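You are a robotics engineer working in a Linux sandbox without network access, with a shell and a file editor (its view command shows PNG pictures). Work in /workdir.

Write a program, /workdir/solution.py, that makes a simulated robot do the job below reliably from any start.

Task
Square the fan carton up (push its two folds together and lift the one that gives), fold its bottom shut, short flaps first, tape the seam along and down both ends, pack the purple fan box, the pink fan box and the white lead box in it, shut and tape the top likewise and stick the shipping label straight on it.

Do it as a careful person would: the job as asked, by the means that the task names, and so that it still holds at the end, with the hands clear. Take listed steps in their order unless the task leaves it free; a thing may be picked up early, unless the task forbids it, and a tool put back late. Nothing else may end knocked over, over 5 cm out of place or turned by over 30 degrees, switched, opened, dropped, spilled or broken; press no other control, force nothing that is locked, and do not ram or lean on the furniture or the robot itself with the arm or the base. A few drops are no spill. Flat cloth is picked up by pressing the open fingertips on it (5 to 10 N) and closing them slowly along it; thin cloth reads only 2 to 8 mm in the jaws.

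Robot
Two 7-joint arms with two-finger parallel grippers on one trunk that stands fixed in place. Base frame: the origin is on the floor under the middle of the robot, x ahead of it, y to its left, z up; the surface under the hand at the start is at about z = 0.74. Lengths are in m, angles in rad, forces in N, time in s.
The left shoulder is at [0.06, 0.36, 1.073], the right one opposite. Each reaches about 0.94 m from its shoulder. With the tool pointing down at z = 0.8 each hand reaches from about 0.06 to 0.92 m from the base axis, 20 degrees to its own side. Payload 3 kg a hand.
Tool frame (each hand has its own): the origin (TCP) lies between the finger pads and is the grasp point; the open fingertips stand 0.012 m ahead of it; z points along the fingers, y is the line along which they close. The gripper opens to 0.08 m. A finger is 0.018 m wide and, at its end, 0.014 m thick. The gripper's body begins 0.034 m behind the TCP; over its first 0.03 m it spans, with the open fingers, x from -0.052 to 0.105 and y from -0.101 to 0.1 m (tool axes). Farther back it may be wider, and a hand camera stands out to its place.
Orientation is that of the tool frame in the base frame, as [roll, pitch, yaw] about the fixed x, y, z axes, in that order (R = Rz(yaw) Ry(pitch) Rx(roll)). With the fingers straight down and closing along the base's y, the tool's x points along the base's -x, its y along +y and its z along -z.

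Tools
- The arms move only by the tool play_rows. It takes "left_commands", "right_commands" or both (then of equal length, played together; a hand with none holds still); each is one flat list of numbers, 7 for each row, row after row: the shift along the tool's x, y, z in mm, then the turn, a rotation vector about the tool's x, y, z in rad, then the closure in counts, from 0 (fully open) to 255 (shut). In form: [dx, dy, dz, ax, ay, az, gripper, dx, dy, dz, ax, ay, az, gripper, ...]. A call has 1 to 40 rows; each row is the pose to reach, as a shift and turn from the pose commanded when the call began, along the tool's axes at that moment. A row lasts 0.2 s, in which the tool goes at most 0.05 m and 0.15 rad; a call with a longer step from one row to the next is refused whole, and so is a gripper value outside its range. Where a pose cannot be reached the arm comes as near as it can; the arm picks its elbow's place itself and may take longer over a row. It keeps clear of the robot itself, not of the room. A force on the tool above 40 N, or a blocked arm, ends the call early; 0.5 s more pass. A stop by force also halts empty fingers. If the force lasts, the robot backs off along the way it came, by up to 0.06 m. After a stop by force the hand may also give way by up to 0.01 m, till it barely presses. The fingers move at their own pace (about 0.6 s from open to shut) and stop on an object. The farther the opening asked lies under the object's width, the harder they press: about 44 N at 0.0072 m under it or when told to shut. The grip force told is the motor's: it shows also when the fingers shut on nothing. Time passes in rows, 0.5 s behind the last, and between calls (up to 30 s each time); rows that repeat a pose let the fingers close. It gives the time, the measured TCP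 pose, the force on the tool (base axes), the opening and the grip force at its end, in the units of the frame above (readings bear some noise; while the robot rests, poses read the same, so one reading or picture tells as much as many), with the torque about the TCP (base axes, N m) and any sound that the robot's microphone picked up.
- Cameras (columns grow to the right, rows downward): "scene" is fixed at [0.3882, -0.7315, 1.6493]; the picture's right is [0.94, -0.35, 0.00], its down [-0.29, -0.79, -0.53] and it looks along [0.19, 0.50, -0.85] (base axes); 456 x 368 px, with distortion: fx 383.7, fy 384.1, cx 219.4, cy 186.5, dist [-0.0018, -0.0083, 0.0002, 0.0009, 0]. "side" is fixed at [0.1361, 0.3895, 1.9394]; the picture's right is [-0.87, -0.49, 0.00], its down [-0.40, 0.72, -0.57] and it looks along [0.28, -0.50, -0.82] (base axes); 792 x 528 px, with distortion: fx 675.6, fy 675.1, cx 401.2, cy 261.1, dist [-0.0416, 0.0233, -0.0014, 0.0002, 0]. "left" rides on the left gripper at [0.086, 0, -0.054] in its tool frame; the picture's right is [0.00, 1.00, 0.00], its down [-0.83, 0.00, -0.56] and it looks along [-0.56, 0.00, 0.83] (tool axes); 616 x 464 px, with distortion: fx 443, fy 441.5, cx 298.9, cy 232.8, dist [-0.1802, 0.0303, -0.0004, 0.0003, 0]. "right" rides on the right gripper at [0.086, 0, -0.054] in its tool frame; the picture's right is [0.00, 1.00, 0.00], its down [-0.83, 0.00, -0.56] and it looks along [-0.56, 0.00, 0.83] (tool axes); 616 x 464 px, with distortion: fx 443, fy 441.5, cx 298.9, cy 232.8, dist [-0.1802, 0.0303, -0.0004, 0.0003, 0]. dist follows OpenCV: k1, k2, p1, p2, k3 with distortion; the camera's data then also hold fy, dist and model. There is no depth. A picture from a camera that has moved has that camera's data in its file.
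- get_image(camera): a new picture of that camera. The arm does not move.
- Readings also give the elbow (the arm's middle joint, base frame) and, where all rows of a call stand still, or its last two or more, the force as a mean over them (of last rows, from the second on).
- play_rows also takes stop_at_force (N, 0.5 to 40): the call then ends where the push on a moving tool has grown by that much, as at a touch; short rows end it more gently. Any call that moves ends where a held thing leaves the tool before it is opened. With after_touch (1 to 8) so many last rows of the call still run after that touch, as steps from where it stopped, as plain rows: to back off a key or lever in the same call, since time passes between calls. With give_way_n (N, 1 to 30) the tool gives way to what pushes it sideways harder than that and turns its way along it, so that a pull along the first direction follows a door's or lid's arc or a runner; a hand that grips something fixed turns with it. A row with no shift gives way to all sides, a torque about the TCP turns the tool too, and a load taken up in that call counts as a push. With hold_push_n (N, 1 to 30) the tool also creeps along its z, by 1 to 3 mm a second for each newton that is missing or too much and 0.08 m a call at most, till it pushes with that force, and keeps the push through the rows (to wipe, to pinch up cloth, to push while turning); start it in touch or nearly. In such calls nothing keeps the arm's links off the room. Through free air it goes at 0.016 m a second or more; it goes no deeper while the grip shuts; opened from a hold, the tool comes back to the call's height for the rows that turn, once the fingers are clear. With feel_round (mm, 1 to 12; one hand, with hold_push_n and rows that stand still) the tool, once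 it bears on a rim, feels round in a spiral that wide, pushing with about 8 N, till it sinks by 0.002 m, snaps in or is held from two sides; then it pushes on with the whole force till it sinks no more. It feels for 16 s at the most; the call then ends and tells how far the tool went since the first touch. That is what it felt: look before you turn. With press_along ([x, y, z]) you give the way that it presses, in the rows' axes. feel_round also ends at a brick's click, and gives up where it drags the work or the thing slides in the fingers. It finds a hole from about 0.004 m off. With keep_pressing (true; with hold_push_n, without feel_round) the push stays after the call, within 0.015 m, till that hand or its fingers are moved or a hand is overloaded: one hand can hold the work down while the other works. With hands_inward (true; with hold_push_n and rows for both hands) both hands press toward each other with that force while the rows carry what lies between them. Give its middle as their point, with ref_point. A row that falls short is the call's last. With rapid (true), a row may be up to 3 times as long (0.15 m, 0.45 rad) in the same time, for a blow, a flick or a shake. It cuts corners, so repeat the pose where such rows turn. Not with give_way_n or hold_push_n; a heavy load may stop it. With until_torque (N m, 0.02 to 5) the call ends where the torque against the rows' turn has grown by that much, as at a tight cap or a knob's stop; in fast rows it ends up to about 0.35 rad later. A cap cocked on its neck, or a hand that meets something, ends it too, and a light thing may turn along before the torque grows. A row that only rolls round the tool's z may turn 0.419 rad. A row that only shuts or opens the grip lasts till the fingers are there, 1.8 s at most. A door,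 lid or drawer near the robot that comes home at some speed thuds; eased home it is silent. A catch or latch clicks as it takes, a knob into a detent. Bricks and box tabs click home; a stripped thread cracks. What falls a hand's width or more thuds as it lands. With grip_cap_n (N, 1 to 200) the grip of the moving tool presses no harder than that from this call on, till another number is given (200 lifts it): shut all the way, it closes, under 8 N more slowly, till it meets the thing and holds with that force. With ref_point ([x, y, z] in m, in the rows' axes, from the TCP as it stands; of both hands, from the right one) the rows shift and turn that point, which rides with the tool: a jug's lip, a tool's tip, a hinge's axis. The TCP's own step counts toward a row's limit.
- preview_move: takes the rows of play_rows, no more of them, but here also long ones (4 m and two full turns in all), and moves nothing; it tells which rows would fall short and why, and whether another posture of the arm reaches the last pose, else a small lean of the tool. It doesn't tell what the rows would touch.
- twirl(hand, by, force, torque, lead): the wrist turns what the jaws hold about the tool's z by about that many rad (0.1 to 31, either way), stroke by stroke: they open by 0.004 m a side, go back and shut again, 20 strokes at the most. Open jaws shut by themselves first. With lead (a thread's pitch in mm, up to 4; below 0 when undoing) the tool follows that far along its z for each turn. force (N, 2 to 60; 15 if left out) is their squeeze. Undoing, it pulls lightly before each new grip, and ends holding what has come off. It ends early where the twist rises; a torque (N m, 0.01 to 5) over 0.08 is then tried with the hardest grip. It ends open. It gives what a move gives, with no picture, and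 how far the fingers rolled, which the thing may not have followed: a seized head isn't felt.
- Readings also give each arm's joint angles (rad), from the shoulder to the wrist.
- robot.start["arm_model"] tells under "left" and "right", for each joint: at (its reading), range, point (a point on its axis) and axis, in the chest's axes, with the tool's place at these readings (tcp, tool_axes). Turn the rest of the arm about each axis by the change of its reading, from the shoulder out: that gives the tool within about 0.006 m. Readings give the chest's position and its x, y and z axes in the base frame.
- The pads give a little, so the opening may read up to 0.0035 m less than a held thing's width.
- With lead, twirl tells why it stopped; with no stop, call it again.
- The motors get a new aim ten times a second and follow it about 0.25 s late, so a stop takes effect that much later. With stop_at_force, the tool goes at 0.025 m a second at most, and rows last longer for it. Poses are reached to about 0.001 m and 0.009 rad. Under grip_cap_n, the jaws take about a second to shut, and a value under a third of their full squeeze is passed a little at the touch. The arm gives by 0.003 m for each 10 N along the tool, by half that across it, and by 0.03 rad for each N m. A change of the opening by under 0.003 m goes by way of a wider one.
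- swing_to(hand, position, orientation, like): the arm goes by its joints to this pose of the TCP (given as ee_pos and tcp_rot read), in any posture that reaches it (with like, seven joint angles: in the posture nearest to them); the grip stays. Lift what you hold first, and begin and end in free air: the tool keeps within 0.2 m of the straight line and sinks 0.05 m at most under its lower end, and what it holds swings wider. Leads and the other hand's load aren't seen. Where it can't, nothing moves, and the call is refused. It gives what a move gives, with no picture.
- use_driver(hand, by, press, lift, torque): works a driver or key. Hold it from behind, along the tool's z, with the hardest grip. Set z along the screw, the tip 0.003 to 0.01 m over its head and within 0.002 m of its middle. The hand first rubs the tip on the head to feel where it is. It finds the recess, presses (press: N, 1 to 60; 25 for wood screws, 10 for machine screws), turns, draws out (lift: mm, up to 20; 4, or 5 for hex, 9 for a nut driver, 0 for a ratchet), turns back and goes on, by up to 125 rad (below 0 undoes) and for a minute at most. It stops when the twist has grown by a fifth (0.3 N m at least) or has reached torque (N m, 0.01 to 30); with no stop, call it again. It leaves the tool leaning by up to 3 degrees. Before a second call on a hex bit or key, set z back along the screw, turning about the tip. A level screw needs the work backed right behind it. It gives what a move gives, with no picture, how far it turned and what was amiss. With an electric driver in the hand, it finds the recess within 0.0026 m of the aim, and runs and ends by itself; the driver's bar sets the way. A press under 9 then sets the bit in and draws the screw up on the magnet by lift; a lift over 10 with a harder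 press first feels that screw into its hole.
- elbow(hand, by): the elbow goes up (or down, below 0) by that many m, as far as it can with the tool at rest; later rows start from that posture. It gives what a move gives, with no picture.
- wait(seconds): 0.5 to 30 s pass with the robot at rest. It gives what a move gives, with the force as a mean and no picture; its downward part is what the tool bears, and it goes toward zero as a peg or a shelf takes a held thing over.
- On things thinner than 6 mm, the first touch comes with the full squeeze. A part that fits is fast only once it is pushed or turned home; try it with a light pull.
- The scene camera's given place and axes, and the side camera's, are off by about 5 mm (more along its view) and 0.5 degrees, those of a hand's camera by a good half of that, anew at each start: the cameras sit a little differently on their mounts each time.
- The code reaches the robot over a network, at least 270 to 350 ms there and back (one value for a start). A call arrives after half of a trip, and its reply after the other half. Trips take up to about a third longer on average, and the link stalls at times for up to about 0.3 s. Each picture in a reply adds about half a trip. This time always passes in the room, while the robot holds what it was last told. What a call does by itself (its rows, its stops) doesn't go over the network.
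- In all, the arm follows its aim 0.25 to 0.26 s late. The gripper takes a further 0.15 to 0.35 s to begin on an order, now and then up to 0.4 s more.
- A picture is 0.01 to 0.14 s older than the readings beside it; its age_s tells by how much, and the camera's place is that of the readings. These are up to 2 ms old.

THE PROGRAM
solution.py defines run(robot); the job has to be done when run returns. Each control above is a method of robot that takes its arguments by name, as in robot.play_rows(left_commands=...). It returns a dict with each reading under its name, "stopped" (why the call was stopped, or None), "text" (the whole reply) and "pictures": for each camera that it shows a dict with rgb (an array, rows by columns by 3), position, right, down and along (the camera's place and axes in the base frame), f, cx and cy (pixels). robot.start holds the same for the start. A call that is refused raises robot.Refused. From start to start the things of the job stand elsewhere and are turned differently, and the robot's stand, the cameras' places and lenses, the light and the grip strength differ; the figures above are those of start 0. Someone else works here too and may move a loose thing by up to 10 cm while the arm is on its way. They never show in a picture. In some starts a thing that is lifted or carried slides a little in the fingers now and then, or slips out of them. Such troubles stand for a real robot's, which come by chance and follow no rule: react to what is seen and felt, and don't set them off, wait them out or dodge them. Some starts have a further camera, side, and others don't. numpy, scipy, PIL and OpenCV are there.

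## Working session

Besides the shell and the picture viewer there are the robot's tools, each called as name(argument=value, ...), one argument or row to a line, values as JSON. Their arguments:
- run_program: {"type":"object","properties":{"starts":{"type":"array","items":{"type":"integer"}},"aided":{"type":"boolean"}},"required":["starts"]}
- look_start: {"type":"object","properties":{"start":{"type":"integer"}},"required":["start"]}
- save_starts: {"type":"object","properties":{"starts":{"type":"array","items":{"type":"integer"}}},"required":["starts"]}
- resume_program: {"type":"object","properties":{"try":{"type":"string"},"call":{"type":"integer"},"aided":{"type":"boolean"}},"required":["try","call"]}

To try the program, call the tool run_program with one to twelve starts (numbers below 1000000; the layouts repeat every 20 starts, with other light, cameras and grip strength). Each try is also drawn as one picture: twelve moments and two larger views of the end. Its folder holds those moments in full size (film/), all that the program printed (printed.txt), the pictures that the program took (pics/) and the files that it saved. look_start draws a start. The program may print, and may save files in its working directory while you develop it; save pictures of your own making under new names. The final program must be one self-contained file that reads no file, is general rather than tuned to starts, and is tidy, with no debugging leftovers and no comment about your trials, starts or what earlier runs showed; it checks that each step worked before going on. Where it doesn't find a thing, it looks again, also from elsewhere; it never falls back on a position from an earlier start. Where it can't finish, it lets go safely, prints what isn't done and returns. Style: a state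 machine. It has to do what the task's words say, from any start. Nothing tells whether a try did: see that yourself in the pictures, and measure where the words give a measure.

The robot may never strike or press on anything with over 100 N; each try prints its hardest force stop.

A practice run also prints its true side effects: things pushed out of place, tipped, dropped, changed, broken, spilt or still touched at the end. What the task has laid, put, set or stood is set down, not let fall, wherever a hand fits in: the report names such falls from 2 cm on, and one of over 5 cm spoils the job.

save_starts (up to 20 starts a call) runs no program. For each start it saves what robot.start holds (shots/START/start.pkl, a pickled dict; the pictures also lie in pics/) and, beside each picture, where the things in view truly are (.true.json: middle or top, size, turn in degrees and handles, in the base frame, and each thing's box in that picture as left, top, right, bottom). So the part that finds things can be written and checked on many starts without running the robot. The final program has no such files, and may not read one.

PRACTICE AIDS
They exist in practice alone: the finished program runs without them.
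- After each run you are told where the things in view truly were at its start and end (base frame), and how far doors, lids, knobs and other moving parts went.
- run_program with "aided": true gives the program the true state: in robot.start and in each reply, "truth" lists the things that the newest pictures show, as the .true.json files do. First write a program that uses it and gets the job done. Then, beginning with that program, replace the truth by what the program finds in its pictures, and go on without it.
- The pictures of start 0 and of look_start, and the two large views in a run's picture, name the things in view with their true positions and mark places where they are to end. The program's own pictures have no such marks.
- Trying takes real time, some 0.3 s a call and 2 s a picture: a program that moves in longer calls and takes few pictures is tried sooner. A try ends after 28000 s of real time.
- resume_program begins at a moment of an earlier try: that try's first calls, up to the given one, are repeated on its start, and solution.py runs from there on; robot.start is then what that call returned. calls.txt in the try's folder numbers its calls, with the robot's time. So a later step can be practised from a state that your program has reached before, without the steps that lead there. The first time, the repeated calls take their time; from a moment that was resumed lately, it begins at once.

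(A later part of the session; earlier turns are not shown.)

```bash
cd /workdir && cat things.py eyes.py; cat fake.py
```

```text
# ---------------------------------------------------------------------------
# The things of the job. The place of one that lies on the table is (x, y, bearing).
# ---------------------------------------------------------------------------

TABLE = 0.74
LENGTH, WIDTH = 0.24, 0.20      # of the carton's panels
HALF_LENGTH, HALF_WIDTH = 0.1218, 0.1018    # from its middle to the middle of the card
CARD = 0.0035
OUTER_LENGTH, OUTER_WIDTH = HALF_LENGTH + CARD / 2, HALF_WIDTH + CARD / 2
WALL, FLAP = 0.094, 0.10        # between the short flaps' hinges; from hinge to tip
RIM_UPSIDE_DOWN, RIM_UPRIGHT = 0.198, 0.0998    # height of the short flaps' hinges
LONG_HINGE = 0.004              # the long flaps' hinges, over those of the short ones
LID = LONG_HINGE + CARD / 2     # the face of the shut long flaps, likewise
FLAT_HALF = (LENGTH + WIDTH) / 2

ROLL, ROLLER = 0.055, 0.0135    # radii of the gun's roll of tape and of its roller
ROLLER_FROM_ROLL = np.array([0.107, -0.060, 0.029])     # from under the roll's middle, as the gun lies
GUN_GRIP = pose((-0.178, 0.033, 0), np.diag([-1.0, 1, -1]))     # the tool, in the roller's frame
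HANDLE_WIDTH = 0.022
GRIP_STIFFNESS = 25             # N m for each radian that the gun is twisted in the jaws
HANDLE_END = (0.119, 0, 0)      # in the tool's frame

BOXES = {'purple': (0.178, 0.054, 0.076), 'pink': (0.178, 0.054, 0.076), 'white': (0.10, 0.04, 0.04)}
LABEL_LENGTH, LABEL_WIDTH, FEEDER_HEIGHT = 0.114, 0.092, 0.075


def cuboid(low, high):
    return np.array([(x, y, z) for z in (low[2], high[2]) for x in (low[0], high[0]) for y in (low[1], high[1])])


def block(length, width, top, foot=0):
    return cuboid((-length / 2, -width / 2, foot), (length / 2, width / 2, top))


def disc(radius, height):
    return np.array([heading(angle) * radius + Z * height for angle in range(0, 360, 15)])


def placed(points, p):
    return np.asarray(points) @ p[:3, :3].T + p[:3, 3]


def lying(place):
    return pose((place[0], place[1], TABLE), axes(Z, heading(place[2])))


HANDLE = cuboid((-0.19, -0.038, 0.016), (-0.059, -0.016, 0.044))
# The convex parts with which each thing takes up room on the table; the label's is its feeder.
BULK = {'gun': [HANDLE, disc(ROLL, 0), cuboid((0, -0.074, 0), (0.121, -0.03, 0))],
        'label': [cuboid((-0.086, -0.06, 0), (0.057, 0.06, 0))],
        **{name: [block(*size)] for name, size in BOXES.items()}}


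def rim_points(parts, place):
    """Points every few millimetres round the footprints of these parts."""
    points = []
    for part in parts:
        ring = cv2.convexHull(placed(part, lying(place))[:, :2].astype(np.float32))[:, 0]
        points += [np.linspace(a, b, int(norm(b - a) / 0.005) + 2) for a, b in zip(ring, np.roll(ring, -1, axis=0))]
    return np.vstack(points)


class Carton:
    """A standing carton. `end` points along the seam towards the robot, `side` across it to the right."""

    def __init__(self, x, y, direction, corner, rim):
        self.place, self.rim = np.array([x, y, direction, corner]), rim
        self.middle, self.direction, self.corner = np.array([x, y, TABLE]), direction, corner
        self.end, self.side = heading(direction), heading(direction + corner)

    def point(self, along, across, up):
        """A point by its distances from the middle of the rim."""
        return self.middle + along * self.end + across * self.side + (self.rim + up) * Z

    def walls(self):
        return np.array([self.point(*corner) for corner in block(2 * OUTER_LENGTH, 2 * OUTER_WIDTH, LID, -self.rim)])

    def flaps(self, angles):
        """The near, far, left and right flap, each folded in by its angle."""
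        near, far, left, right = angles
        short = [[self.point(sign * (HALF_LENGTH - r * sin(angle)), across, r * cos(angle))
                  for r in (0, FLAP) for across in (-WIDTH / 2, WIDTH / 2)] for sign, angle in ((1, near), (-1, far))]
        long = [[self.point(along, sign * (HALF_WIDTH - r * sin(angle)), LONG_HINGE + r * cos(angle))
                 for r in (0, FLAP) for along in (-LENGTH / 2, LENGTH / 2)] for sign, angle in ((-1, left), (1, right))]
        return list(np.array(short + long))

    def room(self, points):
        """How far the nearest of these points is from its footprint."""
        ring = cv2.convexHull(self.walls()[:, :2].astype(np.float32))
        return min(-cv2.pointPolygonTest(ring, (float(x), float(y)), True) for x, y in points)


class Eyes:
    """Finds things with the hands' cameras, and remembers where they were last seen."""

    def __init__(self, robot, hands):
        self.robot, self.hands = robot, hands
        self.grey, self.places, self.edge, self.latest = {}, {}, None, []
        self.mounts = {hand: Mount() for hand in HANDS}

    def shoot(self, *hands):
        pictures = []
        for hand in hands:
            data = self.robot.get_image(camera=hand)['pictures'][hand]
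            if hand not in self.grey:
                self.grey[hand] = table_tone(data['rgb'])
            picture = Picture(data, self.mounts[hand], self.grey[hand], self.hands.gap(hand))
            if len(picture.mount.views) < 7:
                picture.mount.learn(picture)
            pictures.append(picture)
        self.latest = pictures
        return pictures

    def look(self, **poses):
        self.hands.prepare(**{hand: [p] for hand, p in poses.items()})
        return self.shoot(*poses)

    def lookout(self, hand, target, side, height, tilt):
        """A pose for looking at a point from about this bearing, drawn in towards the shoulder as far as need be."""
        offset = heading(side) * height * np.tan(np.radians(tilt))
        reach = (target + offset - self.hands.arms[hand].shoulder) * [1, 1, 0]
        offset -= reach * max(0, 1 - 0.46 / norm(reach))
        return watching(target, unit(offset), height, np.degrees(np.arctan2(norm(offset), height)))

    def spot(self, name, pictures, guess, reach, sweep):
        """Tells whether the pictures show the thing round the guess, and notes its place."""
        place, sureness = SHAPES[name].find(pictures, guess, reach, sweep)
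        if sureness > (0.78 if name == 'white' else 0.62):
            self.places[name] = place
            return True
        return False

    def survey(self):
        """Find the table's edge and everything that the job needs."""
        self.places.clear()
        for ahead, aside in ((0.53, 0), (0.64, 0.07), (0.46, -0.07)):
            pictures = self.look(left=watching(np.array([ahead, aside + 0.14, TABLE]), -X, 0.72, 10),
                                 right=watching(np.array([ahead, aside - 0.42, TABLE]), -X, 0.72, 10))
            self.look(left=watching(np.array([ahead + 0.03, 0.10, TABLE]), heading(100), 0.55, 22),
                      right=watching(np.array([ahead + 0.05, -0.32, TABLE]), heading(265), 0.55, 20))
            self.edge = self.edge or table_edge(pictures)
            for name, (x, y, direction), reach, sweep in (
                    ('flat', (0.18, -0.28, -90), (0.15, 0.3), 40), ('gun', (0.25, -0.58, 0), (0.2, 0.3), 60),
                    ('label', (0.32, 0.08, 180), (0.15, 0.3), 60), *[(box, (0.18, 0.12, 180), (0.2, 0.4), 90) for box in BOXES]):
                if self.edge and name not in self.places:
                    self.spot(name, pictures, (self.edge + x, y, direction), reach, sweep)
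            if len(self.places) == len(SHAPES):
                return
        raise Trouble('not found: %s' % ', '.join(set(SHAPES) - set(self.places)))

    def search(self, name, hand):
        """Look for a thing that is not where it was, from one side after another."""
        last = self.places[name]
        for side in (180, 130, 230):
            if self.spot(name, self.look(**{hand: self.lookout(hand, lying(last)[:3, 3], side, 0.62, 14)}), last, 0.25, 90):
                return
        raise Trouble('not found: %s' % name)

    def unmoved(self, name, pictures):
        last = self.places[name]
        place, seen = SHAPES[name].fit(pictures, last, (0.012, 0.008, 0.005))
        return seen > 0.45 and norm((place - last) / [0.008, 0.008, 3]) < 1

    def views(self, carton, height, hands=HANDS):
        """Sets of pictures of the standing carton, each from other sides."""
        for turn, up in ((0, height), (20, 0.52), (-20, 0.52)):
            sides = {'left': 125 + turn, 'right': 265 + turn}
            yield self.look(**{hand: self.lookout(hand, carton.point(0, 0, 0), sides[hand], up, 29) for hand in hands})

    def carton(self, guess, shut=False):
        """The standing carton, measured near where it should be; or None."""
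        for pictures in self.views(guess, 0.42 if shut else 0.48):
            place, sureness = Shape.carton(guess.rim, shut).find(pictures, [*guess.place, *[0] * (0 if shut else 4)], 0.12, 30)
            if sureness > 0.62:
                return Carton(*place[:4], guess.rim)
        return None

    def seam(self, guess):
        """The carton, measured by its seam, while the left hand holds it shut."""
        for pictures in self.views(guess, 0.42, ['right']):
            place, sureness = Shape.carton(guess.rim, True).find(pictures, guess.place, 0.05, 15)
            found = sureness > 0.5 and seam_of(pictures[0], Carton(*place, guess.rim))
            if found:
                return found
        raise Trouble('the flaps are not shut')

    def handle_widths(self):
        """How wide the gun's handle looks in the right hand, at a few places along it."""
        picture, = self.shoot('right')
        grid = np.dstack(np.broadcast_arrays(np.linspace(0.058, 0.075, 9)[:, None], np.arange(-0.018, 0.018, 0.0001), -0.015))
        return (picture.sample(picture.likeness('red'), placed(grid, self.hands.measured('right'))) > 0.5).sum(1)

    def taped(self, carton):
        """Tells whether tape runs along the seam in the latest pictures, and down both ends."""
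        seam = carton.point(np.linspace(-0.115, 0.115, 24)[:, None], 0, LID)
        found = [np.any([picture.tape_on(seam, carton.side) for picture in self.latest], axis=0)]
        self.hands.park('left')
        for sign, beyond, height in ((1, 0.12, 0.5), (-1, 0.075, 0.38)):
            wall = carton.point(sign * OUTER_LENGTH, 0, LID - np.linspace(0.012, 0.036, 7)[:, None])
            offset, height = sign * carton.end * beyond + carton.side * 0.14, TABLE + height - wall[3, 2]
            view = watching(wall[3], unit(offset), height, np.degrees(np.arctan2(norm(offset), height)))
            picture, = self.look(right=turned(view, Y, 12 * sign, placed(LENS, view)))
            found.append(picture.tape_on(wall, carton.side))
        return min(map(np.mean, found)) > 0.8

    def inside(self, carton, name, end):
        """Tells whether the latest pictures show this box in the carton, at its far end (-1), middle (0) or near end (1)."""
        length, width, height = BOXES[name]
        top = [carton.point(end * (LENGTH - width) / 2 + along * width, across * length, height - WALL)
               for along in np.linspace(-0.4, 0.4, 9) for across in np.linspace(-0.45, 0.45, 19)]
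        return min(picture.share('card', top) for picture in self.latest) < 0.75

    def label_on(self, carton, across):
        """How far askew the label is on the shut carton in the latest pictures; or None if it is not there."""
        height = carton.rim + LID
        shape = Shape.rigid('white', block(LABEL_LENGTH, LABEL_WIDTH, height + 0.0001, height))
        place, sureness = shape.find(self.latest, (*carton.point(0, across, 0)[:2], carton.direction), 0.05, 30)
        return place[2] - carton.direction if sureness > 0.62 else None
"""offline kinematic check:  python3 fake.py [layouts]"""
import pickle,sys,json,os,warnings; warnings.simplefilter('ignore')
for f in ('core.py','things.py','sight.py','eyes.py','job.py','layouts.py'): exec(open('/workdir/'+f).read())
np.set_printoptions(precision=2,suppress=True,linewidth=170)
def boxpts(x,y,z,n=(2,5,3)): return np.array([[a,b,c] for a in np.linspace(*x,n[0]) for b in np.linspace(*y,n[1]) for c in np.linspace(*z,n[2])])/1000
HANDP=np.vstack([boxpts((-20,20),(-102,102),(-35,-100),(2,9,3)),boxpts((-52,-28),(-15,15),(-44,-85),(2,2,2)),np.array([[x,y,z] for x,z in((93,-48),(110,-70),(93,-84),(76,-62),(55,-80)) for y in(-13,13)])/1000])
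GUNP=np.array([[-107+55*cos(a),60+55*sin(a),z] for a in range(0,360,30) for z in(-27,27)]+[[13*cos(a),13*sin(a),z] for a in range(0,360,90) for z in(-27,27)]+[[-297,33,0],[-240,33,0]])/1000
def spheres(arm,q,gap,gun):
    p,R,P,A=arm.chain(q[None]); p,R,P,A=p[0],R[0],P[0],A[0]
    f=np.array([[x,s*(gap/2+t),z] for x in(-.009,.009) for s in(-1,1) for t,z in((.014,.012),(.026,-.025))])
    H=np.vstack([HANDP,f]+([(inv(GUN_GRIP)@np.c_[GUNP,np.ones(len(GUNP))].T).T[:,:3]] if gun else []))@R.T+p
    d=A[4]*np.sign(A[4]@(P[3]-P[4]))
    L=[P[0]+(P[2]-P[0])*s for s in(.5,.75,1)]+[P[3]]+[P[4]+d*s for s in(.38,.3,.22,.14,.07,0)]+[p-R[:,2]*s for s in(.14,.2,.24)]
    r=[.065]*4+[.06]*6+[.046,.05,.045]
    return np.vstack([L,H]),np.r_[r,np.zeros(len(H))],len(L)
def boxdist(P,c,yaw,size):
    d=np.abs((P-c)@axes(Z,heading(yaw)))-np.array(size)/2
    return norm(np.maximum(d,0),axis=1)+np.minimum(d.max(1),0)
class Fake:
    class Refused(Exception): pass
    def __init__(s,n):
        s.start=pickle.load(open('/workdir/shots/%d/start.pkl'%n,'rb')); s.T=T=layout(n); s.arms={h:Arm(s.start,h) for h in HANDS}
        s.q={h:np.array(s.start[h+'_joint angles']) for h in HANDS}; s.gap={h:.08 for h in HANDS}; s.cmd={h:s.fk(h) for h in HANDS}
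        s.obs={k:(np.array(t['centre']),t['yaw'],t['size']) for k,t in T.items() if isinstance(t,dict) and 'size' in t and 'centre' in t and k not in('fan carton','leaflet','shipping label') and t['size'][2]<0.2}
        e=T['edge']; s.obs['table']=(np.array([e+.4,0,.715]),0,(.8,2,.05)); s.obs['wall']=(np.array([.5,T['red tape gun']['centre'][1]-.27-.5,1]),0,(3,1,3))
        s.obs['leaflet']=None
        s.gun=False; s.reset(); s.time=0; s.job=None; s.skip=set()
    def reset(s): s.w={}
    def note(s,k,v,what):
        if v<s.w.get(k,(9,))[0]:
            f=sys._getframe(1)
            while f and not isinstance(f.f_locals.get('self'),(Job,Eyes)): f=f.f_back
            s.w[k]=(v,what+'@%s%d'%(f.f_code.co_name[:3],f.f_lineno))
    def fk(s,h): p,R,_,_=s.arms[h].chain(s.q[h][None]); return pose(p[0],R[0])
    def check(s,hands,tag=''):
        S={h:spheres(s.arms[h],s.q[h],s.gap[h],s.gun and h=='right') for h in HANDS}
        for h in hands:
            a=s.arms[h]; m=np.minimum(s.q[h]-a.low,a.high-s.q[h]); s.note(h[0]+'J',m.min(),'j%d'%(m.argmin()+1)+tag)
            P,r,nl=S[h]
            for k,o in s.obs.items():
                if k in s.skip or (k=='red tape gun' and s.gun): continue
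                d=(off_segment(P*[1,0,1],np.array([s.T['leaf'],0,.74]),np.array([s.T['leaf']+.097,0,1.005])) if o is None else boxdist(P,*o))-r
                if k=='red tape gun':
                    Q=(P-o[0])@axes(Z,heading(o[1]))-[.035,.009,0]
                    d=np.minimum(np.maximum(norm(Q[:,:2],axis=1)-.055,Q[:,2]-.027),np.minimum(boxdist(Q,np.array([-.125,-.027,0]),0,(.131,.022,.03)),boxdist(Q,np.array([.06,-.052,0]),0,(.12,.044,.056))))-r
                if k=='table': d=d[:nl+len(HANDP)]
                i=d.argmin(); s.note(h[0]+'C',d[i],k.split()[0]+(':link%d'%i if i<nl else ':h%d'%(i-nl))+tag)
            c=getattr(s.job,'carton',None)
            if c is not None:
                top=c.rim+(FLAP if getattr(s,'open',True) else .01); n=len(P) if tag or getattr(s,'transit',0) else nl-4
                d=boxdist(P[:n],c.middle+Z*top/2,c.direction,(.247,.207,top))-r[:n]; s.note(h[0]+'C',d.min(),'carton:%d'%d.argmin()+tag)
        if s.gun:
            a=s.arms['right']; _,_,P,A=a.chain(s.q['right'][None]); tip=(s.fk('right')@[.115,0,0,1])[:3]
            s.note('rC',min(off_segment(tip,a.shoulder,a.shoulder-Z*.33),off_segment(tip,a.shoulder,P[0,2]),off_segment(tip,a.shoulder-.085*A[0,1],a.shoulder+.085*A[0,1]))-.085,'handle'+tag)
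        nl=S['left'][2]
        for h,o in (HANDS,HANDS[::-1]):
            P,r,_=S[h]; d=norm(P[:,None]-S[o][0][:nl],axis=2)-r[:,None]-S[o][1][:nl]; i,j=np.unravel_index(d.argmin(),d.shape); s.note('AA',d.min(),'%s%d/%d'%(h[0],i,j)+tag)
            T=s.fk(o); Q=(P-T[:3,3])@T[:3,:3]
            for nm,c,z in (('body',(0,0,-.0675),(.04,.204,.065)),('back',(-.04,0,-.065),(.024,.03,.041)),('cam',(.093,0,-.066),(.034,.026,.036)),('fing',(0,0,-.012),(.018,s.gap[o]+.04,.047))):
                d=boxdist(Q,np.array(c),0,z)-r; s.note('HH',d.min(),'%s%d/%s'%(h[0],d.argmin(),nm)+tag)
    def reply(s,stopped=None,text=''):
        r={'stopped':stopped,'text':text,'t':s.time}
        for h in HANDS:
            T=s.cmd[h]; r.update({h+'_ee_pos':T[:3,3],h+'_tcp_rot':Rotation.from_matrix(T[:3,:3]).as_euler('xyz'),h+'_force':[0,0,0],h+'_moment':[0,0,0],h+'_finger_gap':s.gap[h],h+'_joint angles':s.q[h]})
        return r
    def play_rows(s,stop_at_force=None,**kw):
        rows={h:np.reshape(kw[h+'_commands'],(-1,7)) for h in HANDS if h+'_commands' in kw}; base=dict(s.cmd); n=len(next(iter(rows.values())))
        if stop_at_force: n=(n+1)//2
        for k in range(n):
            for h,R in rows.items():
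                s.cmd[h]=base[h]@pose(R[k,:3]/1000,Rotation.from_rotvec(R[k,3:6]).as_matrix()); s.gap[h]=.08*(1-R[k,6]/255)
                q,e,_,_=s.arms[h].solve(s.q[h][None],s.cmd[h],4); s.q[h]=q[0]; s.note(h[0]+'E',-e[0],str(s.cmd[h][:3,3]))
            if k%2==0 or k==n-1: s.check(rows)
        s.time+=n*.2+.9
        if os.environ.get('Q') in rows: print('        q',s.q[os.environ['Q']],s.cmd[os.environ['Q']][:3,3])
        return s.reply(*(('touch','as much as was asked') if stop_at_force else ()))
    def wait(s,seconds): s.time+=seconds; return s.reply()
    def swing_to(s,hand,position,orientation,like):
        q0=s.q[hand]; s.cmd[hand]=pose(position,Rotation.from_euler('xyz',orientation).as_matrix())
        for t in np.linspace(0,1,9): s.q[hand]=q0+(np.array(like)-q0)*t; s.check([hand],'~')
        if os.environ.get('V'): print('      swing',hand,np.array(like))
        s.time+=4; return s.reply()
    def report(s):
        o=[]
        for k,lim in(('lE',-.002),('rE',-.002),('lJ',.08),('rJ',.08),('lC',.008),('rC',.008),('AA',.02),('HH',.01)):
            if k in s.w and s.w[k][0]<lim: o.append('%s %.3f %s'%(k,*s.w[k]))
        s.reset(); return '; '.join(o)
def layout(n):
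    T=things(n); x=json.load(open('/workdir/extra.json')).get(str(n),{}) if os.path.exists('/workdir/extra.json') else {}
    for k,v in x.items(): T.setdefault(k,v)
    if 'fan carton' not in T: T['fan carton']=dict(centre=[.55,-.25,.742],yaw=-90)
    c=np.array(T['fan carton']['centre']); u=heading(T['fan carton']['yaw'])
    if 'red tape gun' not in T: T['red tape gun']=dict(centre=list(c+u*.43+Z*.027),yaw=0,size=[.31,.128,.058])
    if 'label feeder' not in T: L=T['shipping label']; T['label feeder']=dict(centre=list(np.array(L['centre'])+.026*heading(L['yaw']+90)-Z*.038),yaw=L['yaw'],size=[.12,.118,.075])
    if 'edge' not in T: T['edge']=T['red scrap tray']['centre'][0]-.29 if 'red scrap tray' in T else T['leaflet']['centre'][0]-.527 if 'leaflet' in T else T['label feeder']['centre'][0]-.34
    T['leaf']=T['leaflet']['centre'][0]-.097 if 'leaflet' in T else T['edge']+.42
    return T
exec(open('/workdir/fakejob.py').read())
```

```bash
cd /workdir && cat sight.py; ls runs | tail -5
```

```text
# ---------------------------------------------------------------------------
# Seeing. A thing is a few convex parts of one paint; it is found by fitting their outline to pictures.
# ---------------------------------------------------------------------------

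LENS = np.array([0.086, 0, -0.054])     # a hand's camera, in the tool's frame
LENS_TILT = 34.2                        # between the fingers and its axis
FREE_TILT = 28                          # between the fingers and the middle of its free view
# Red over green and blue over green, as logarithms and against the table's; and how far they may be off.
PAINTS = {'card': (0.34, -0.46, 0.29), 'tape': (0.46, -0.66, 0.19), 'red': (1.0, -0.08, 0.42),
          'purple': (0.13, 0.26, 0.13), 'pink': (0.32, 0.09, 0.14), 'white': (0.05, -0.02, 0.14), 'table': (0, 0, 0.1)}


def watching(target, side, height, tilt):
    """The pose from which a hand's camera looks at a point, from `height` above it and `tilt` towards `side`."""
    return pose(target + (Z + side * np.tan(np.radians(tilt))) * height, leaning(side, tilt - FREE_TILT, side), LENS)


def tones(rgb):
    red, green, blue = cv2.split(np.log(cv2.GaussianBlur(rgb.astype(np.float32), (0, 0), 0.9) + 4))
    return np.dstack([red - green, blue - green, green])


def table_tone(rgb):
    """The commonest greyish tone of a picture."""
    tone = tones(rgb).reshape(-1, 3)
    middle = np.array([-0.03, -0.04, np.median(tone[:, 2])])
    for spread in (0.25, 0.12, 0.06):
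        near = (norm(tone[:, :2] - middle[:2], axis=1) < spread) & (abs(tone[:, 2] - middle[2]) < 0.5)
        middle = np.median(tone[near], axis=0)
    return middle


class Picture:
    def __init__(self, data, mount, grey, gap):
        self.told = pose(data['position'], np.column_stack([data['right'], data['down'], data['along']]))
        self.mount = mount
        self.focus, self.centre = np.array([data['f'], data['fy']]), np.array([data['cx'], data['cy']])
        self.lens = data['dist']
        self.tone = (tones(data['rgb']) - grey).astype(np.float32)
        self.free = np.ones(self.tone.shape[:2], np.float32)
        tool = pose(self.eye, rotation(self.turn[:, 0], LENS_TILT) @ axes(self.turn[:, 2], -self.turn[:, 1]), LENS)
        for side in (-1, 1):
            finger = [(x, side * (gap / 2 + y), z) for x in (-0.012, 0.012)
                      for y, z in ((-0.002, TIP + 0.002), (0.016, TIP + 0.002), (0.028, -0.02), (0.028, -0.034), (-0.002, -0.034))]
            cv2.fillConvexPoly(self.free, cv2.convexHull(self.project(placed(finger, tool)).astype(np.int32)), 0)
        self.plain = cv2.cvtColor(data['rgb'], cv2.COLOR_RGB2GRAY)

    @property
    def eye(self):
        return (self.told @ self.mount.correction)[:3, 3]

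    @property
    def turn(self):
        return (self.told @ self.mount.correction)[:3, :3]

    def landmarks(self):
        """The rays to the picture's telling spots, in the camera's axes, and what each spot looks like."""
        spots, looks = cv2.SIFT_create(1500, contrastThreshold=0.02).detectAndCompute(self.plain, self.free.astype(np.uint8))
        if len(spots) < 2:
            return np.empty((0, 3)), np.empty((0, 128), np.float32)
        bent = (np.array([[spot.pt] for spot in spots]) - 0.25 - self.centre) / self.focus
        straight = cv2.undistortPoints(bent, np.eye(3), np.array(self.lens))[:, 0]
        return np.column_stack([straight, np.ones(len(spots))]), looks

    def project(self, points):
        x, y, z = np.moveaxis((points - self.eye) @ self.turn, -1, 0)
        x, y = x / np.maximum(z, 0.005), y / np.maximum(z, 0.005)
        k1, k2, p1, p2, k3 = self.lens
        r = np.minimum(x * x + y * y, 2)
        swell = 1 + r * (k1 + r * (k2 + r * k3))
        bent = [x * swell + 2 * p1 * x * y + p2 * (r + 2 * x * x), y * swell + p1 * (r + 2 * y * y) + 2 * p2 * x * y]
        return np.stack(bent, axis=-1) * self.focus + self.centre

    def cast(self, points, height):
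        """Where the rays through these points meet a level plane."""
        return self.eye + (points - self.eye) * (height - self.eye[2]) / (points[:, 2:] - self.eye[2])

    def likeness(self, paint):
        """For each pixel, from 0 to 1, how like the paint it is; NaN where the fingers are."""
        red, blue, spread = PAINTS[paint]
        alike = 1 / (1 + (np.hypot(self.tone[..., 0] - red, self.tone[..., 1] - blue) / spread) ** 6)
        if paint == 'white':
            alike *= np.clip((self.tone[..., 2] - 0.07) / 0.25, 0, 1)
        if paint == 'table':
            alike *= self.tone[..., 2] > -0.6
        return np.where(self.free > 0, alike, np.nan).astype(np.float32)

    def sample(self, image, points):
        pixels = self.project(points).astype(np.float32)
        return cv2.remap(image, pixels[..., 0], pixels[..., 1], cv2.INTER_LINEAR, borderValue=np.nan)

    def share(self, paint, points):
        """How much of these points shows the paint."""
        seen = self.sample(self.likeness(paint), np.array([points]))
        return np.nan_to_num(seen).sum() / max(np.isfinite(seen).sum(), 0.3 * len(points))

    def tape_on(self, points, side):
        """For each of these points on card, whether it is browner than the card to both sides of it."""
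        blue = self.sample(np.where(self.free > 0, self.tone[..., 1] - self.tone[..., 0], np.nan),
                           points[:, None] + side * np.array([[-0.045], [0.045], [-0.008], [0.008]]))
        return blue[:, :2].mean(1) - blue[:, 2:].mean(1) > 0.25

    def plan_view(self, paint, height, low, high, step):
        """The likeness on a level rectangle, with x along the rows; and the points of it."""
        xs, ys = np.meshgrid(np.arange(low[0], high[0], step), np.arange(low[1], high[1], step), indexing='ij')
        grid = np.dstack([xs, ys, np.full_like(xs, height)])
        return self.sample(self.likeness(paint), grid), grid

    def outline(self, parts):
        """Points along the outline of these parts, as weights of all their corners, and a step outward from each."""
        corners, weights, onward, owners, rings = np.vstack(parts), [], [], [], []
        one, first = np.eye(len(corners)), 0
        for k, part in enumerate(parts):
            shadow = self.cast(part, TABLE)[:, :2].astype(np.float32)
            ring = cv2.convexHull(shadow, returnPoints=False)[:, 0]
            rings.append(shadow[ring])
            for a, b in zip(first + ring, first + np.roll(ring, -1)):
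                count = int(norm(corners[a] - corners[b]) / 0.005) + 1
                weights += [one[a] + (one[b] - one[a]) * (i + 0.5) / count for i in range(count)]
                onward += [corners[b] - corners[a]] * count
                owners += [k] * count
            first += len(part)
        points = np.array(weights) @ corners
        outward = np.cross(points - self.eye, onward)
        outward /= norm(outward, axis=1, keepdims=True) + 1e-12
        beyond = self.cast(points + outward * 0.004, TABLE)
        bare = [all(cv2.pointPolygonTest(ring, (x, y), False) < 0 for ring in rings) for x, y, _ in beyond]
        return np.array(weights)[bare], outward[bare]


class Mount:
    """How a hand's camera really sits: so that the rays to a spot from two of its pictures meet."""

    def __init__(self):
        self.views, self.sightings = [], []
        self.correction = np.eye(4)

    def learn(self, picture):
        rays, looks = picture.landmarks()
        for camera, old_rays, old_looks in self.views:
            if len(rays) and len(old_rays) and norm((camera - picture.told)[:3, 3]) > 0.05:
                self.sightings += [(camera, old_rays[best.trainIdx], picture.told, rays[best.queryIdx])
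                                   for best, second in cv2.BFMatcher().knnMatch(looks, old_looks, k=2)
                                   if best.distance < 0.75 * second.distance]
        self.views.append((picture.told, rays, looks))
        if len(self.sightings) < 60:
            return
        first, first_ray, second, second_ray = map(np.array, zip(*self.sightings))

        def correction(errors):
            return pose(errors[:3] * 0.003, Rotation.from_rotvec(errors[3:] * 0.005).as_matrix())

        def misses(errors):
            a, b = first @ correction(errors), second @ correction(errors)
            u, v = (a[:, :3, :3] @ first_ray[..., None])[..., 0], (b[:, :3, :3] @ second_ray[..., None])[..., 0]
            across_u, across_v = np.cross(u, (b - a)[:, :3, 3]), np.cross(v, (b - a)[:, :3, 3])
            return picture.focus[0] * (across_u * v).sum(1) / np.sqrt((across_u ** 2 + across_v ** 2).sum(1))

        errors, missed = np.zeros(6), misses(np.zeros(6))
        slopes = np.array([misses(nudge) - missed for nudge in np.eye(6)]).T
        for pixels in np.geomspace(8, 0.8, 20):
            trust = 1 / (1 + ((missed + slopes @ errors) / pixels) ** 2) ** 2
            errors = -np.linalg.solve(slopes.T * trust @ slopes + pixels ** 2 * np.eye(6), slopes.T * trust @ missed)
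        self.correction = correction(errors)


class Shape:
    """`parts(place)` gives the corners of each convex part; `units` are small steps of each number of a place."""

    def __init__(self, paint, parts, units=(0.001, 0.001, 0.5)):
        self.paint, self.parts, self.units = paint, parts, np.array(units)

    @classmethod
    def rigid(cls, paint, *parts):
        return cls(paint, lambda place: [placed(part, lying(place)) for part in parts])

    @classmethod
    def carton(cls, rim, shut):
        """Its place is x, y, direction and corner, and then how far each flap leans in, unless they are shut."""
        def parts(place):
            carton = Carton(*place[:4], rim)
            return [carton.walls()] + ([] if shut else carton.flaps(place[4:]))
        return cls('card', parts, (0.001, 0.001, 0.5, 0.5) + (() if shut else (0.5,) * 4))

    def candidates(self, picture, guess, reach, sweep, count):
        """The places within `reach` and `sweep` of the guess where the picture has most of this shape, and how much."""
        top = np.vstack(self.parts(guess))[:, 2].max()
        size = norm(picture.cast(np.vstack(self.parts(guess)), top)[:, :2] - guess[:2], axis=1).max()
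        step = max(0.004, size / 40)
        half = int(size / step) + 6
        view, grid = picture.plan_view(self.paint, top, guess[:2] - reach - half * step, guess[:2] + reach + half * step, step)
        without_print = binary_fill_holes(cv2.morphologyEx(np.nan_to_num(view), cv2.MORPH_CLOSE, np.ones((3, 3))) > 0.5)
        seen = np.isfinite(view).astype(np.float32)
        view = seen * (without_print - np.float32(0.4))

        def mean_under(mask):
            total, share = (cv2.matchTemplate(image, mask / mask.sum(), cv2.TM_CCORR) for image in (view, seen))
            return total / np.maximum(share, 0.5)

        found = []
        for turn in np.arange(-sweep, sweep + 1, 5):
            place = np.array([*guess[:2], guess[2] + turn, *guess[3:]])
            body = np.zeros((2 * half + 1,) * 2, np.float32)
            for part in self.parts(place):
                shadow = (picture.cast(part, top)[:, :2] - guess[:2])[:, ::-1] / step + half
                cv2.fillConvexPoly(body, cv2.convexHull(shadow.round().astype(np.int32)), 1)
            match = mean_under(body) - mean_under(cv2.dilate(body, np.ones((7, 7))) - body)
            for i, j in np.argwhere((match == cv2.dilate(match, np.ones((9, 9)))) & (match > 0.3)):
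                found.append((np.array([*grid[i + half, j + half, :2], *place[2:]]), match[i, j]))
        best = []
        for place, match in sorted(found, key=lambda entry: -entry[1]):
            if len(best) < count and all(norm((place - other)[:3] / [0.02, 0.02, 15]) > 1 for other, _ in best):
                best.append((place, match))
        return best

    def fit(self, pictures, place, reaches=(0.024, 0.014, 0.008, 0.005, 0.004, 0.004)):
        """The place near this one that fits the pictures best, and the share of the outline that is then seen."""
        place = np.array(place, float)
        likenesses = [picture.likeness(self.paint) for picture in pictures]
        for reach in reaches:
            parts = self.parts(place)
            corners = np.vstack(parts)
            nudged = np.array([np.vstack(self.parts(place + nudge)) - corners for nudge in np.diag(self.units)])
            slopes, misses, strengths = [], [], []
            for picture, likeness in zip(pictures, likenesses):
                weights, outward = picture.outline(parts)
                points = weights @ corners
                step = norm(points - picture.eye, axis=1).mean() / picture.focus[0] / 2     # half a pixel
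                offsets = np.arange(-int(reach / step) - 4, int(reach / step) + 5) * step
                across = picture.sample(likeness, points[:, None] + outward[:, None] * offsets[:, None])
                seen = np.isfinite(across[:, len(offsets) // 2])
                offsets = offsets[4:-4]
                drop = np.clip(np.nan_to_num(across[:, :-8] - across[:, 8:]), 0, 1) ** 2
                best = (drop * np.exp(-(offsets / reach) ** 2)).argmax(1)
                drop *= abs(np.arange(len(offsets)) - best[:, None]) <= 4
                misses.append((drop @ offsets / (drop.sum(1) + 1e-9))[seen])
                strengths.append(np.clip(drop.max(1) * 4, 0, 1)[seen])
                slopes.append(((weights @ nudged) * outward).sum(2).T[seen])
            slopes, misses, strengths = np.vstack(slopes), np.hstack(misses), np.hstack(strengths)
            change = np.zeros(len(place))
            for _ in range(5):
                trust = strengths / (1 + ((misses - slopes @ change) / (reach / 2)) ** 2) ** 2
                change = np.linalg.solve(slopes.T * trust @ slopes + 1e-7 * np.eye(len(place)), slopes.T * trust @ misses)
            place += change * self.units
        return place, (strengths * (abs(misses - slopes @ change) < 0.003)).sum() / max(len(misses), 25)

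    def find(self, pictures, guess, reach, sweep, count=3):
        """The best place round the guess, and how sure it is, from 0 to 1."""
        best = (None, 0)
        for picture in pictures:
            for place, match in self.candidates(picture, np.array(guess, float), np.array(reach), sweep, count):
                place, seen = self.fit([picture], place)
                best = max(best, (place, np.sqrt(seen * match)), key=lambda entry: entry[1])
        return best if best[0] is None else (self.fit(pictures, best[0], (0.008, 0.005, 0.005))[0], best[1])


SHAPES = {'flat': Shape.rigid('card', block(2 * FLAT_HALF - 0.008, 0.301, 0.009, 0.003), block(2 * FLAT_HALF, WALL, 0.009, 0.003)),
          'gun': Shape.rigid('red', HANDLE, disc(0.036, 0.053)),
          'label': Shape.rigid('white', block(LABEL_LENGTH, LABEL_WIDTH, FEEDER_HEIGHT, FEEDER_HEIGHT - 0.0001)),
          'purple': Shape.rigid('purple', block(*BOXES['purple'])),
          'pink': Shape.rigid('pink', block(*BOXES['pink'])),
          'white': Shape.rigid('white', block(*BOXES['white'], BOXES['white'][2] - 0.0001))}


def table_edge(pictures):
    """The x at which the table's top begins."""
    views = [picture.plan_view('table', TABLE, (0.1, -0.6), (0.8, 0.5), 0.004) for picture in pictures]
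    rows = np.hstack([view for view, _ in views])
    is_table = np.nansum(rows, axis=1) > 0.25 * np.isfinite(rows).sum(1) + 1
    begins = np.flatnonzero(np.convolve(is_table, np.ones(8), 'valid') == 8)
    return views[0][1][begins[0], 0, 0] if len(begins) and begins[0] else None


def seam_of(picture, carton):
    """The shut carton, moved onto the dark line between its long flaps; or None if there is no such line."""
    alongs, step = np.linspace(-0.11, 0.11, 45), 0.0005
    acrosses = np.arange(-70, 71) * step
    brightness = np.where(picture.free > 0, picture.tone[..., 2], np.nan).astype(np.float32)
    view = picture.sample(brightness, carton.point(alongs[:, None, None], acrosses[:, None], LID))
    groove = np.clip(np.nan_to_num(np.minimum(view[:, :-16], view[:, 16:]) - view[:, 8:-8]), 0, 0.5)
    lines = [(offset, slope) for offset in range(-36, 37) for slope in range(-24, 25)]
    depths = np.array([groove[range(45), np.round(62 + offset + slope * alongs / 0.11).astype(int)].mean() for offset, slope in lines])
    if depths.max() < 0.06:
        return None
    offset, slope = np.array(lines)[depths > 0.9 * depths.max()].mean(0) * step
    x, y, _ = carton.point(0, offset, 0)
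    return Carton(x, y, carton.direction + np.degrees(slope / 0.11), carton.corner, carton.rim)


def handle_pivot(widths_before, widths_now):
    """By how much the gun's handle has tipped up towards the camera, which makes it look wider."""
    return np.degrees(0.66 * (1 - np.percentile(widths_before / np.maximum(widths_now, 1), 70)))
045_start22
045_start26
045_start30
045_start36
046_start30
```

```bash
cd /workdir && cat fakejob.py | head -90; cat clear.py | head -50; cat scan3.py | head -40
```

```text
def require(*a): pass
NAMES=dict(purple='purple fan box',pink='pink fan box',white='white lead box',label='shipping label')
def truth_place(T,name):
    if name=='gun': g=T['red tape gun']; return np.array([*(np.array(g['centre'])+.035*heading(g['yaw'])+.009*heading(g['yaw']+90))[:2],g['yaw']])
    if name=='flat': c=T['fan carton']; return np.array([*(np.array(c['centre'])+.1*heading(c['yaw']))[:2],c['yaw']])
    t=T[NAMES[name]]; return np.array([*t['centre'][:2],180+wrap(t['yaw']+90-180,180)])
Eyes.shoot=lambda s,*h:[None]
def _spot(s,name,*a): s.places.setdefault(name,truth_place(s.robot.T,name)); return True
Eyes.spot=_spot; Eyes.unmoved=lambda *a:True
Eyes.handle_widths=lambda s:np.ones(3); Eyes.inside=lambda *a:True; Eyes.label_on=lambda *a:0; Job.rips=lambda s:9
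class _P: tape_on=lambda s,p,q:np.ones(len(p),bool)
def _shoot(s,*h): s.latest=[_P()]; return s.latest
Eyes.shoot=_shoot
Shape.find=lambda s,p,g,*a:(np.array(g)*([1,1,1,1]+[0]*(len(g)-4)),1)
seam_of=lambda p,c:c
_prep=Hands.prepare
def prep(s,*a,**k):
    r=s.robot; r.transit=1
    if 'clear_of' in k: r.open=False
    try: _prep(s,*a,**k)
    finally: r.transit=0
    if os.environ.get('V'): print('   ',sys._getframe(1).f_code.co_name,list(k),r.report())
Hands.prepare=prep
Hands.bear=lambda s,*a,**k:0.0
def _feel(s,along,up,lean): s.hands.move(right=s.gun_pose(along,up,lean)); return np.sign(along)*(OUTER_LENGTH+ROLLER)
Job.feel_wall=_feel
_take,_put=Job.take_gun,Job.put_gun
def take(s): r=s.hands.robot; r.skip={'red tape gun'}; _take(s); r.gun=True; r.skip=set()
def put(s,place):
    r=s.hands.robot; r.skip={'red tape gun'}; _put(s,place); r.gun=False; r.skip=set(); r.obs['red tape gun']=(np.array([*place[:2],.769])-.035*heading(place[2])-.009*heading(place[2]+90),*r.obs['red tape gun'][1:])
Job.take_gun,Job.put_gun=take,put
if os.environ.get('P'):
    _plan=Hands.plan
    def plan(s,*a,**k):
        r=_plan(s,*a,**k); f=sys._getframe(1)
        while not isinstance(f.f_locals.get('self'),Job): f=f.f_back
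        print('      plan',f.f_code.co_name,f.f_lineno,{h:(v[1],round(v[2],2)) for h,v in r.items()}); return r
    Hands.plan=plan
def one(n):
    global table_edge
    r=Fake(n); j=r.job=Job(r); table_edge=lambda p:r.T['edge']-.006; out='%2d'%n; st=j.survey; info=''; r.open=True
    if os.environ.get('TOP'):
        j.survey(); r.reset(); j.to_pack=[]; j.to_do=j.to_do[-2:]; [r.obs.pop(NAMES[b]) for b in BOXES]; j.carton=j.station(RIM_UPRIGHT); j.find_carton(j.carton); st=j.square; r.reset()
    while st:
        ph=st.__name__; r.skip=set()
        if ph=='pack': ph=j.to_pack[0]; r.obs.pop(NAMES[ph]); r.open=True
        if ph=='label': r.skip={'label feeder'}
        if ph=='stand_up': r.job=None
        try: st=st()
        except Trouble as e: out+='\n     %s TROUBLE %s'%(ph,e); break
        r.job=j
        p='%.2f,%.2f,%d'%tuple(j.carton.place[:3]) if j.carton else ''
        if ph=='start_tape': info+=' L%d'%j.end_lean; continue_=0
        if p not in info[-32:]: info+=' %s:%s'%(ph[:3],p)
        w=r.report()
        if w: out+='\n     %s: %s'%(ph,w)
        if ph==os.environ.get('END') or (os.environ.get('TOP') and ph=='stand_up' and 0): break
    return out[:2]+info+' t=%.0f'%r.time+out[2:]
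if __name__=='__main__':
    from multiprocessing import Pool
    if len(sys.argv)==2: print(one(int(sys.argv[1]))); sys.exit()
    with Pool(2) as p:
        for o in p.imap(one,[int(a) for a in sys.argv[1:]] or range(20)): print(o)
exec(open('core.py').read()+open('job.py').read())
def box(x0,x1,y0,y1,z0,z1,s=5):
    g=np.stack(np.meshgrid(*[np.linspace(a,b,max(2,int(abs(b-a)/s)+1)) for a,b in((x0,x1),(y0,y1),(z0,z1))],indexing='ij'),-1)
    m=np.ones(g.shape[:3],bool); m[1:-1,1:-1,1:-1]=0; return g[m]/1000
PARTS=dict(body=box(-20,20,-102,102,-100,-35),back=box(-52,-28,-15,15,-85,-44),cam=box(76,110,-13,13,-83,-48),
  link=np.array([[44*cos(a),44*sin(a),z] for a in range(0,360,15) for z in range(-170,-105,10)])/1000)
def finger(gap,sign): return np.array([[x,sign*(gap/2*1000+t),z] for z in(12,6,0,-6,-12,-18,-25,-34) for x in(-9,0,9) for t in(0,np.interp(z,[-25,-8,12],[26,15,14]))])/1000
def pts(T,P): return P@T[:3,:3].T+T[:3,3]
def dbox(P,c,R,h):
    q=np.abs((P-c)@R)-h; return (norm(np.maximum(q,0),axis=1)+np.minimum(q.max(1),0)).min()
def panels(c,ang):
    B=np.array([c.end,c.side,Z]).T; out={'walls':(c.point(0,0,-c.rim/2+.002),B,np.array([OUTER_LENGTH,OUTER_WIDTH,c.rim/2+.002]))}
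    for n,h,inw,L in(('near',c.point(HALF_LENGTH,0,0),-c.end,.098),('far',c.point(-HALF_LENGTH,0,0),c.end,.098),('left',c.point(0,-HALF_WIDTH,LONG_HINGE),c.side,.12),('right',c.point(0,HALF_WIDTH,LONG_HINGE),-c.side,.12)):
        a=ang.get(n,0); d=sin(a)*inw+cos(a)*Z; s=np.cross(Z,inw); out[n]=(h+d*.05,np.array([d,s,np.cross(d,s)]).T,np.array([.05,L,CARD/2]))
    return out
def clearance(T,c,ang):
    return min((round(dbox(pts(T,P),*b)*1000),pn,n) for pn,P in PARTS.items() for n,b in panels(c,ang).items())
def between(A,B):
    from scipy.spatial import cKDTree
    P=np.vstack(list(PARTS.values())); return round(cKDTree(pts(A,P)).query(pts(B,P))[0].min()*1000)
if __name__=='__main__':
    c=Carton([.53,-.13,.74],205,RIM_UPSIDE_DOWN)
    def poking(turn, hinge, inward, angle, radius, away=0):
        point, normal = flap_face(hinge, inward, angle, radius)
        return fingertip_on(point + normal * away, normal, turn)
    aslant=heading(c.direction-45); slim=lambda l:leaning(aslant,l,np.cross(aslant,Z))
    holder = axes(-Z, -c.side); far_hinge = c.point(-HALF_LENGTH, 0.025, 0)
    R0=raking(far_hinge, c.end, 98, 0.074, holder); R=turned(R0, c.end, -20, c.point(0, 0.025 + FINGER_WIDTH / 2, 0))
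    print('near',[clearance(poking(slim(68),c.point(HALF_LENGTH,-.03,0),-c.end,a,np.interp(a,[0,90],[.045,.028])),c,dict(near=a)) for a in(0,30,60,92)])
    for al,l0,l1,r in((.07,68,68,.062),(.09,68,45,.065),(.095,60,45,.07),(.095,55,55,.07),(.10,60,60,.07),(.09,45,45,.07)):
        T=[poking(slim(np.interp(a,[0,90],[l0,l1])),c.point(al,-HALF_WIDTH,LONG_HINGE),c.side,a,r) for a in(0,30,60,75,90)]
        print(al,l0,l1,r,[clearance(t,c,dict(near=92,far=95,left=a)) for t,a in zip(T,(0,30,60,75,90))],between(T[-1],R))
import sys,pickle,itertools
src=''.join(open(f).read() for f in ('core.py','things.py','sight.py','eyes.py','job.py'))
exec(src.replace(", 37, 64",", AS, 64").replace("shifted(near_flap[0], -c.side * 0.06 + Z * 0.08)","turned(shifted(near_flap[0], -c.side * 0.06 + Z * 0.08),Z,EY,near_flap[0][:3,3])"))
class R: start=pickle.load(open('shots/6/start.pkl','rb'))
class Stop(Exception): pass
def one(a):
    global AS,EY
    rim,x=a; o='%.2f '%x
    for y in (-.14,-.20,-.27):
        d=290-140*x+88*y; o+='|%d'%d
        for AS,EY,hm in ((37,0,HOME['left']),(25,0,HOME['left']),(15,0,HOME['left']),(37,20,HOME['left']),(37,0,(.34,.25,1.28)),(37,0,(.36,.15,1.28)),(25,0,(.36,.2,1.28))):
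            j=Job(R); h=j.hands; c=j.carton=Carton(x,y,d,90,rim); got={}; h.home['left']=hm
            def prep(**p): got.update(h.plan(left=p['left'],clear_of=p['right'])); raise Stop
            h.prepare=prep
            try: j.fold()
            except Stop: pass
            o+=' %3.1f'%min(9.9,got['left'][2])
    return o
from multiprocessing import Pool
with Pool(2) as p:
    for rim in (RIM_UPRIGHT,RIM_UPSIDE_DOWN):
        for o in p.imap(one,[(rim,x) for x in (.39,.44,.48,.52,.55,.58,.61,.64)]): print(o,flush=True)
```

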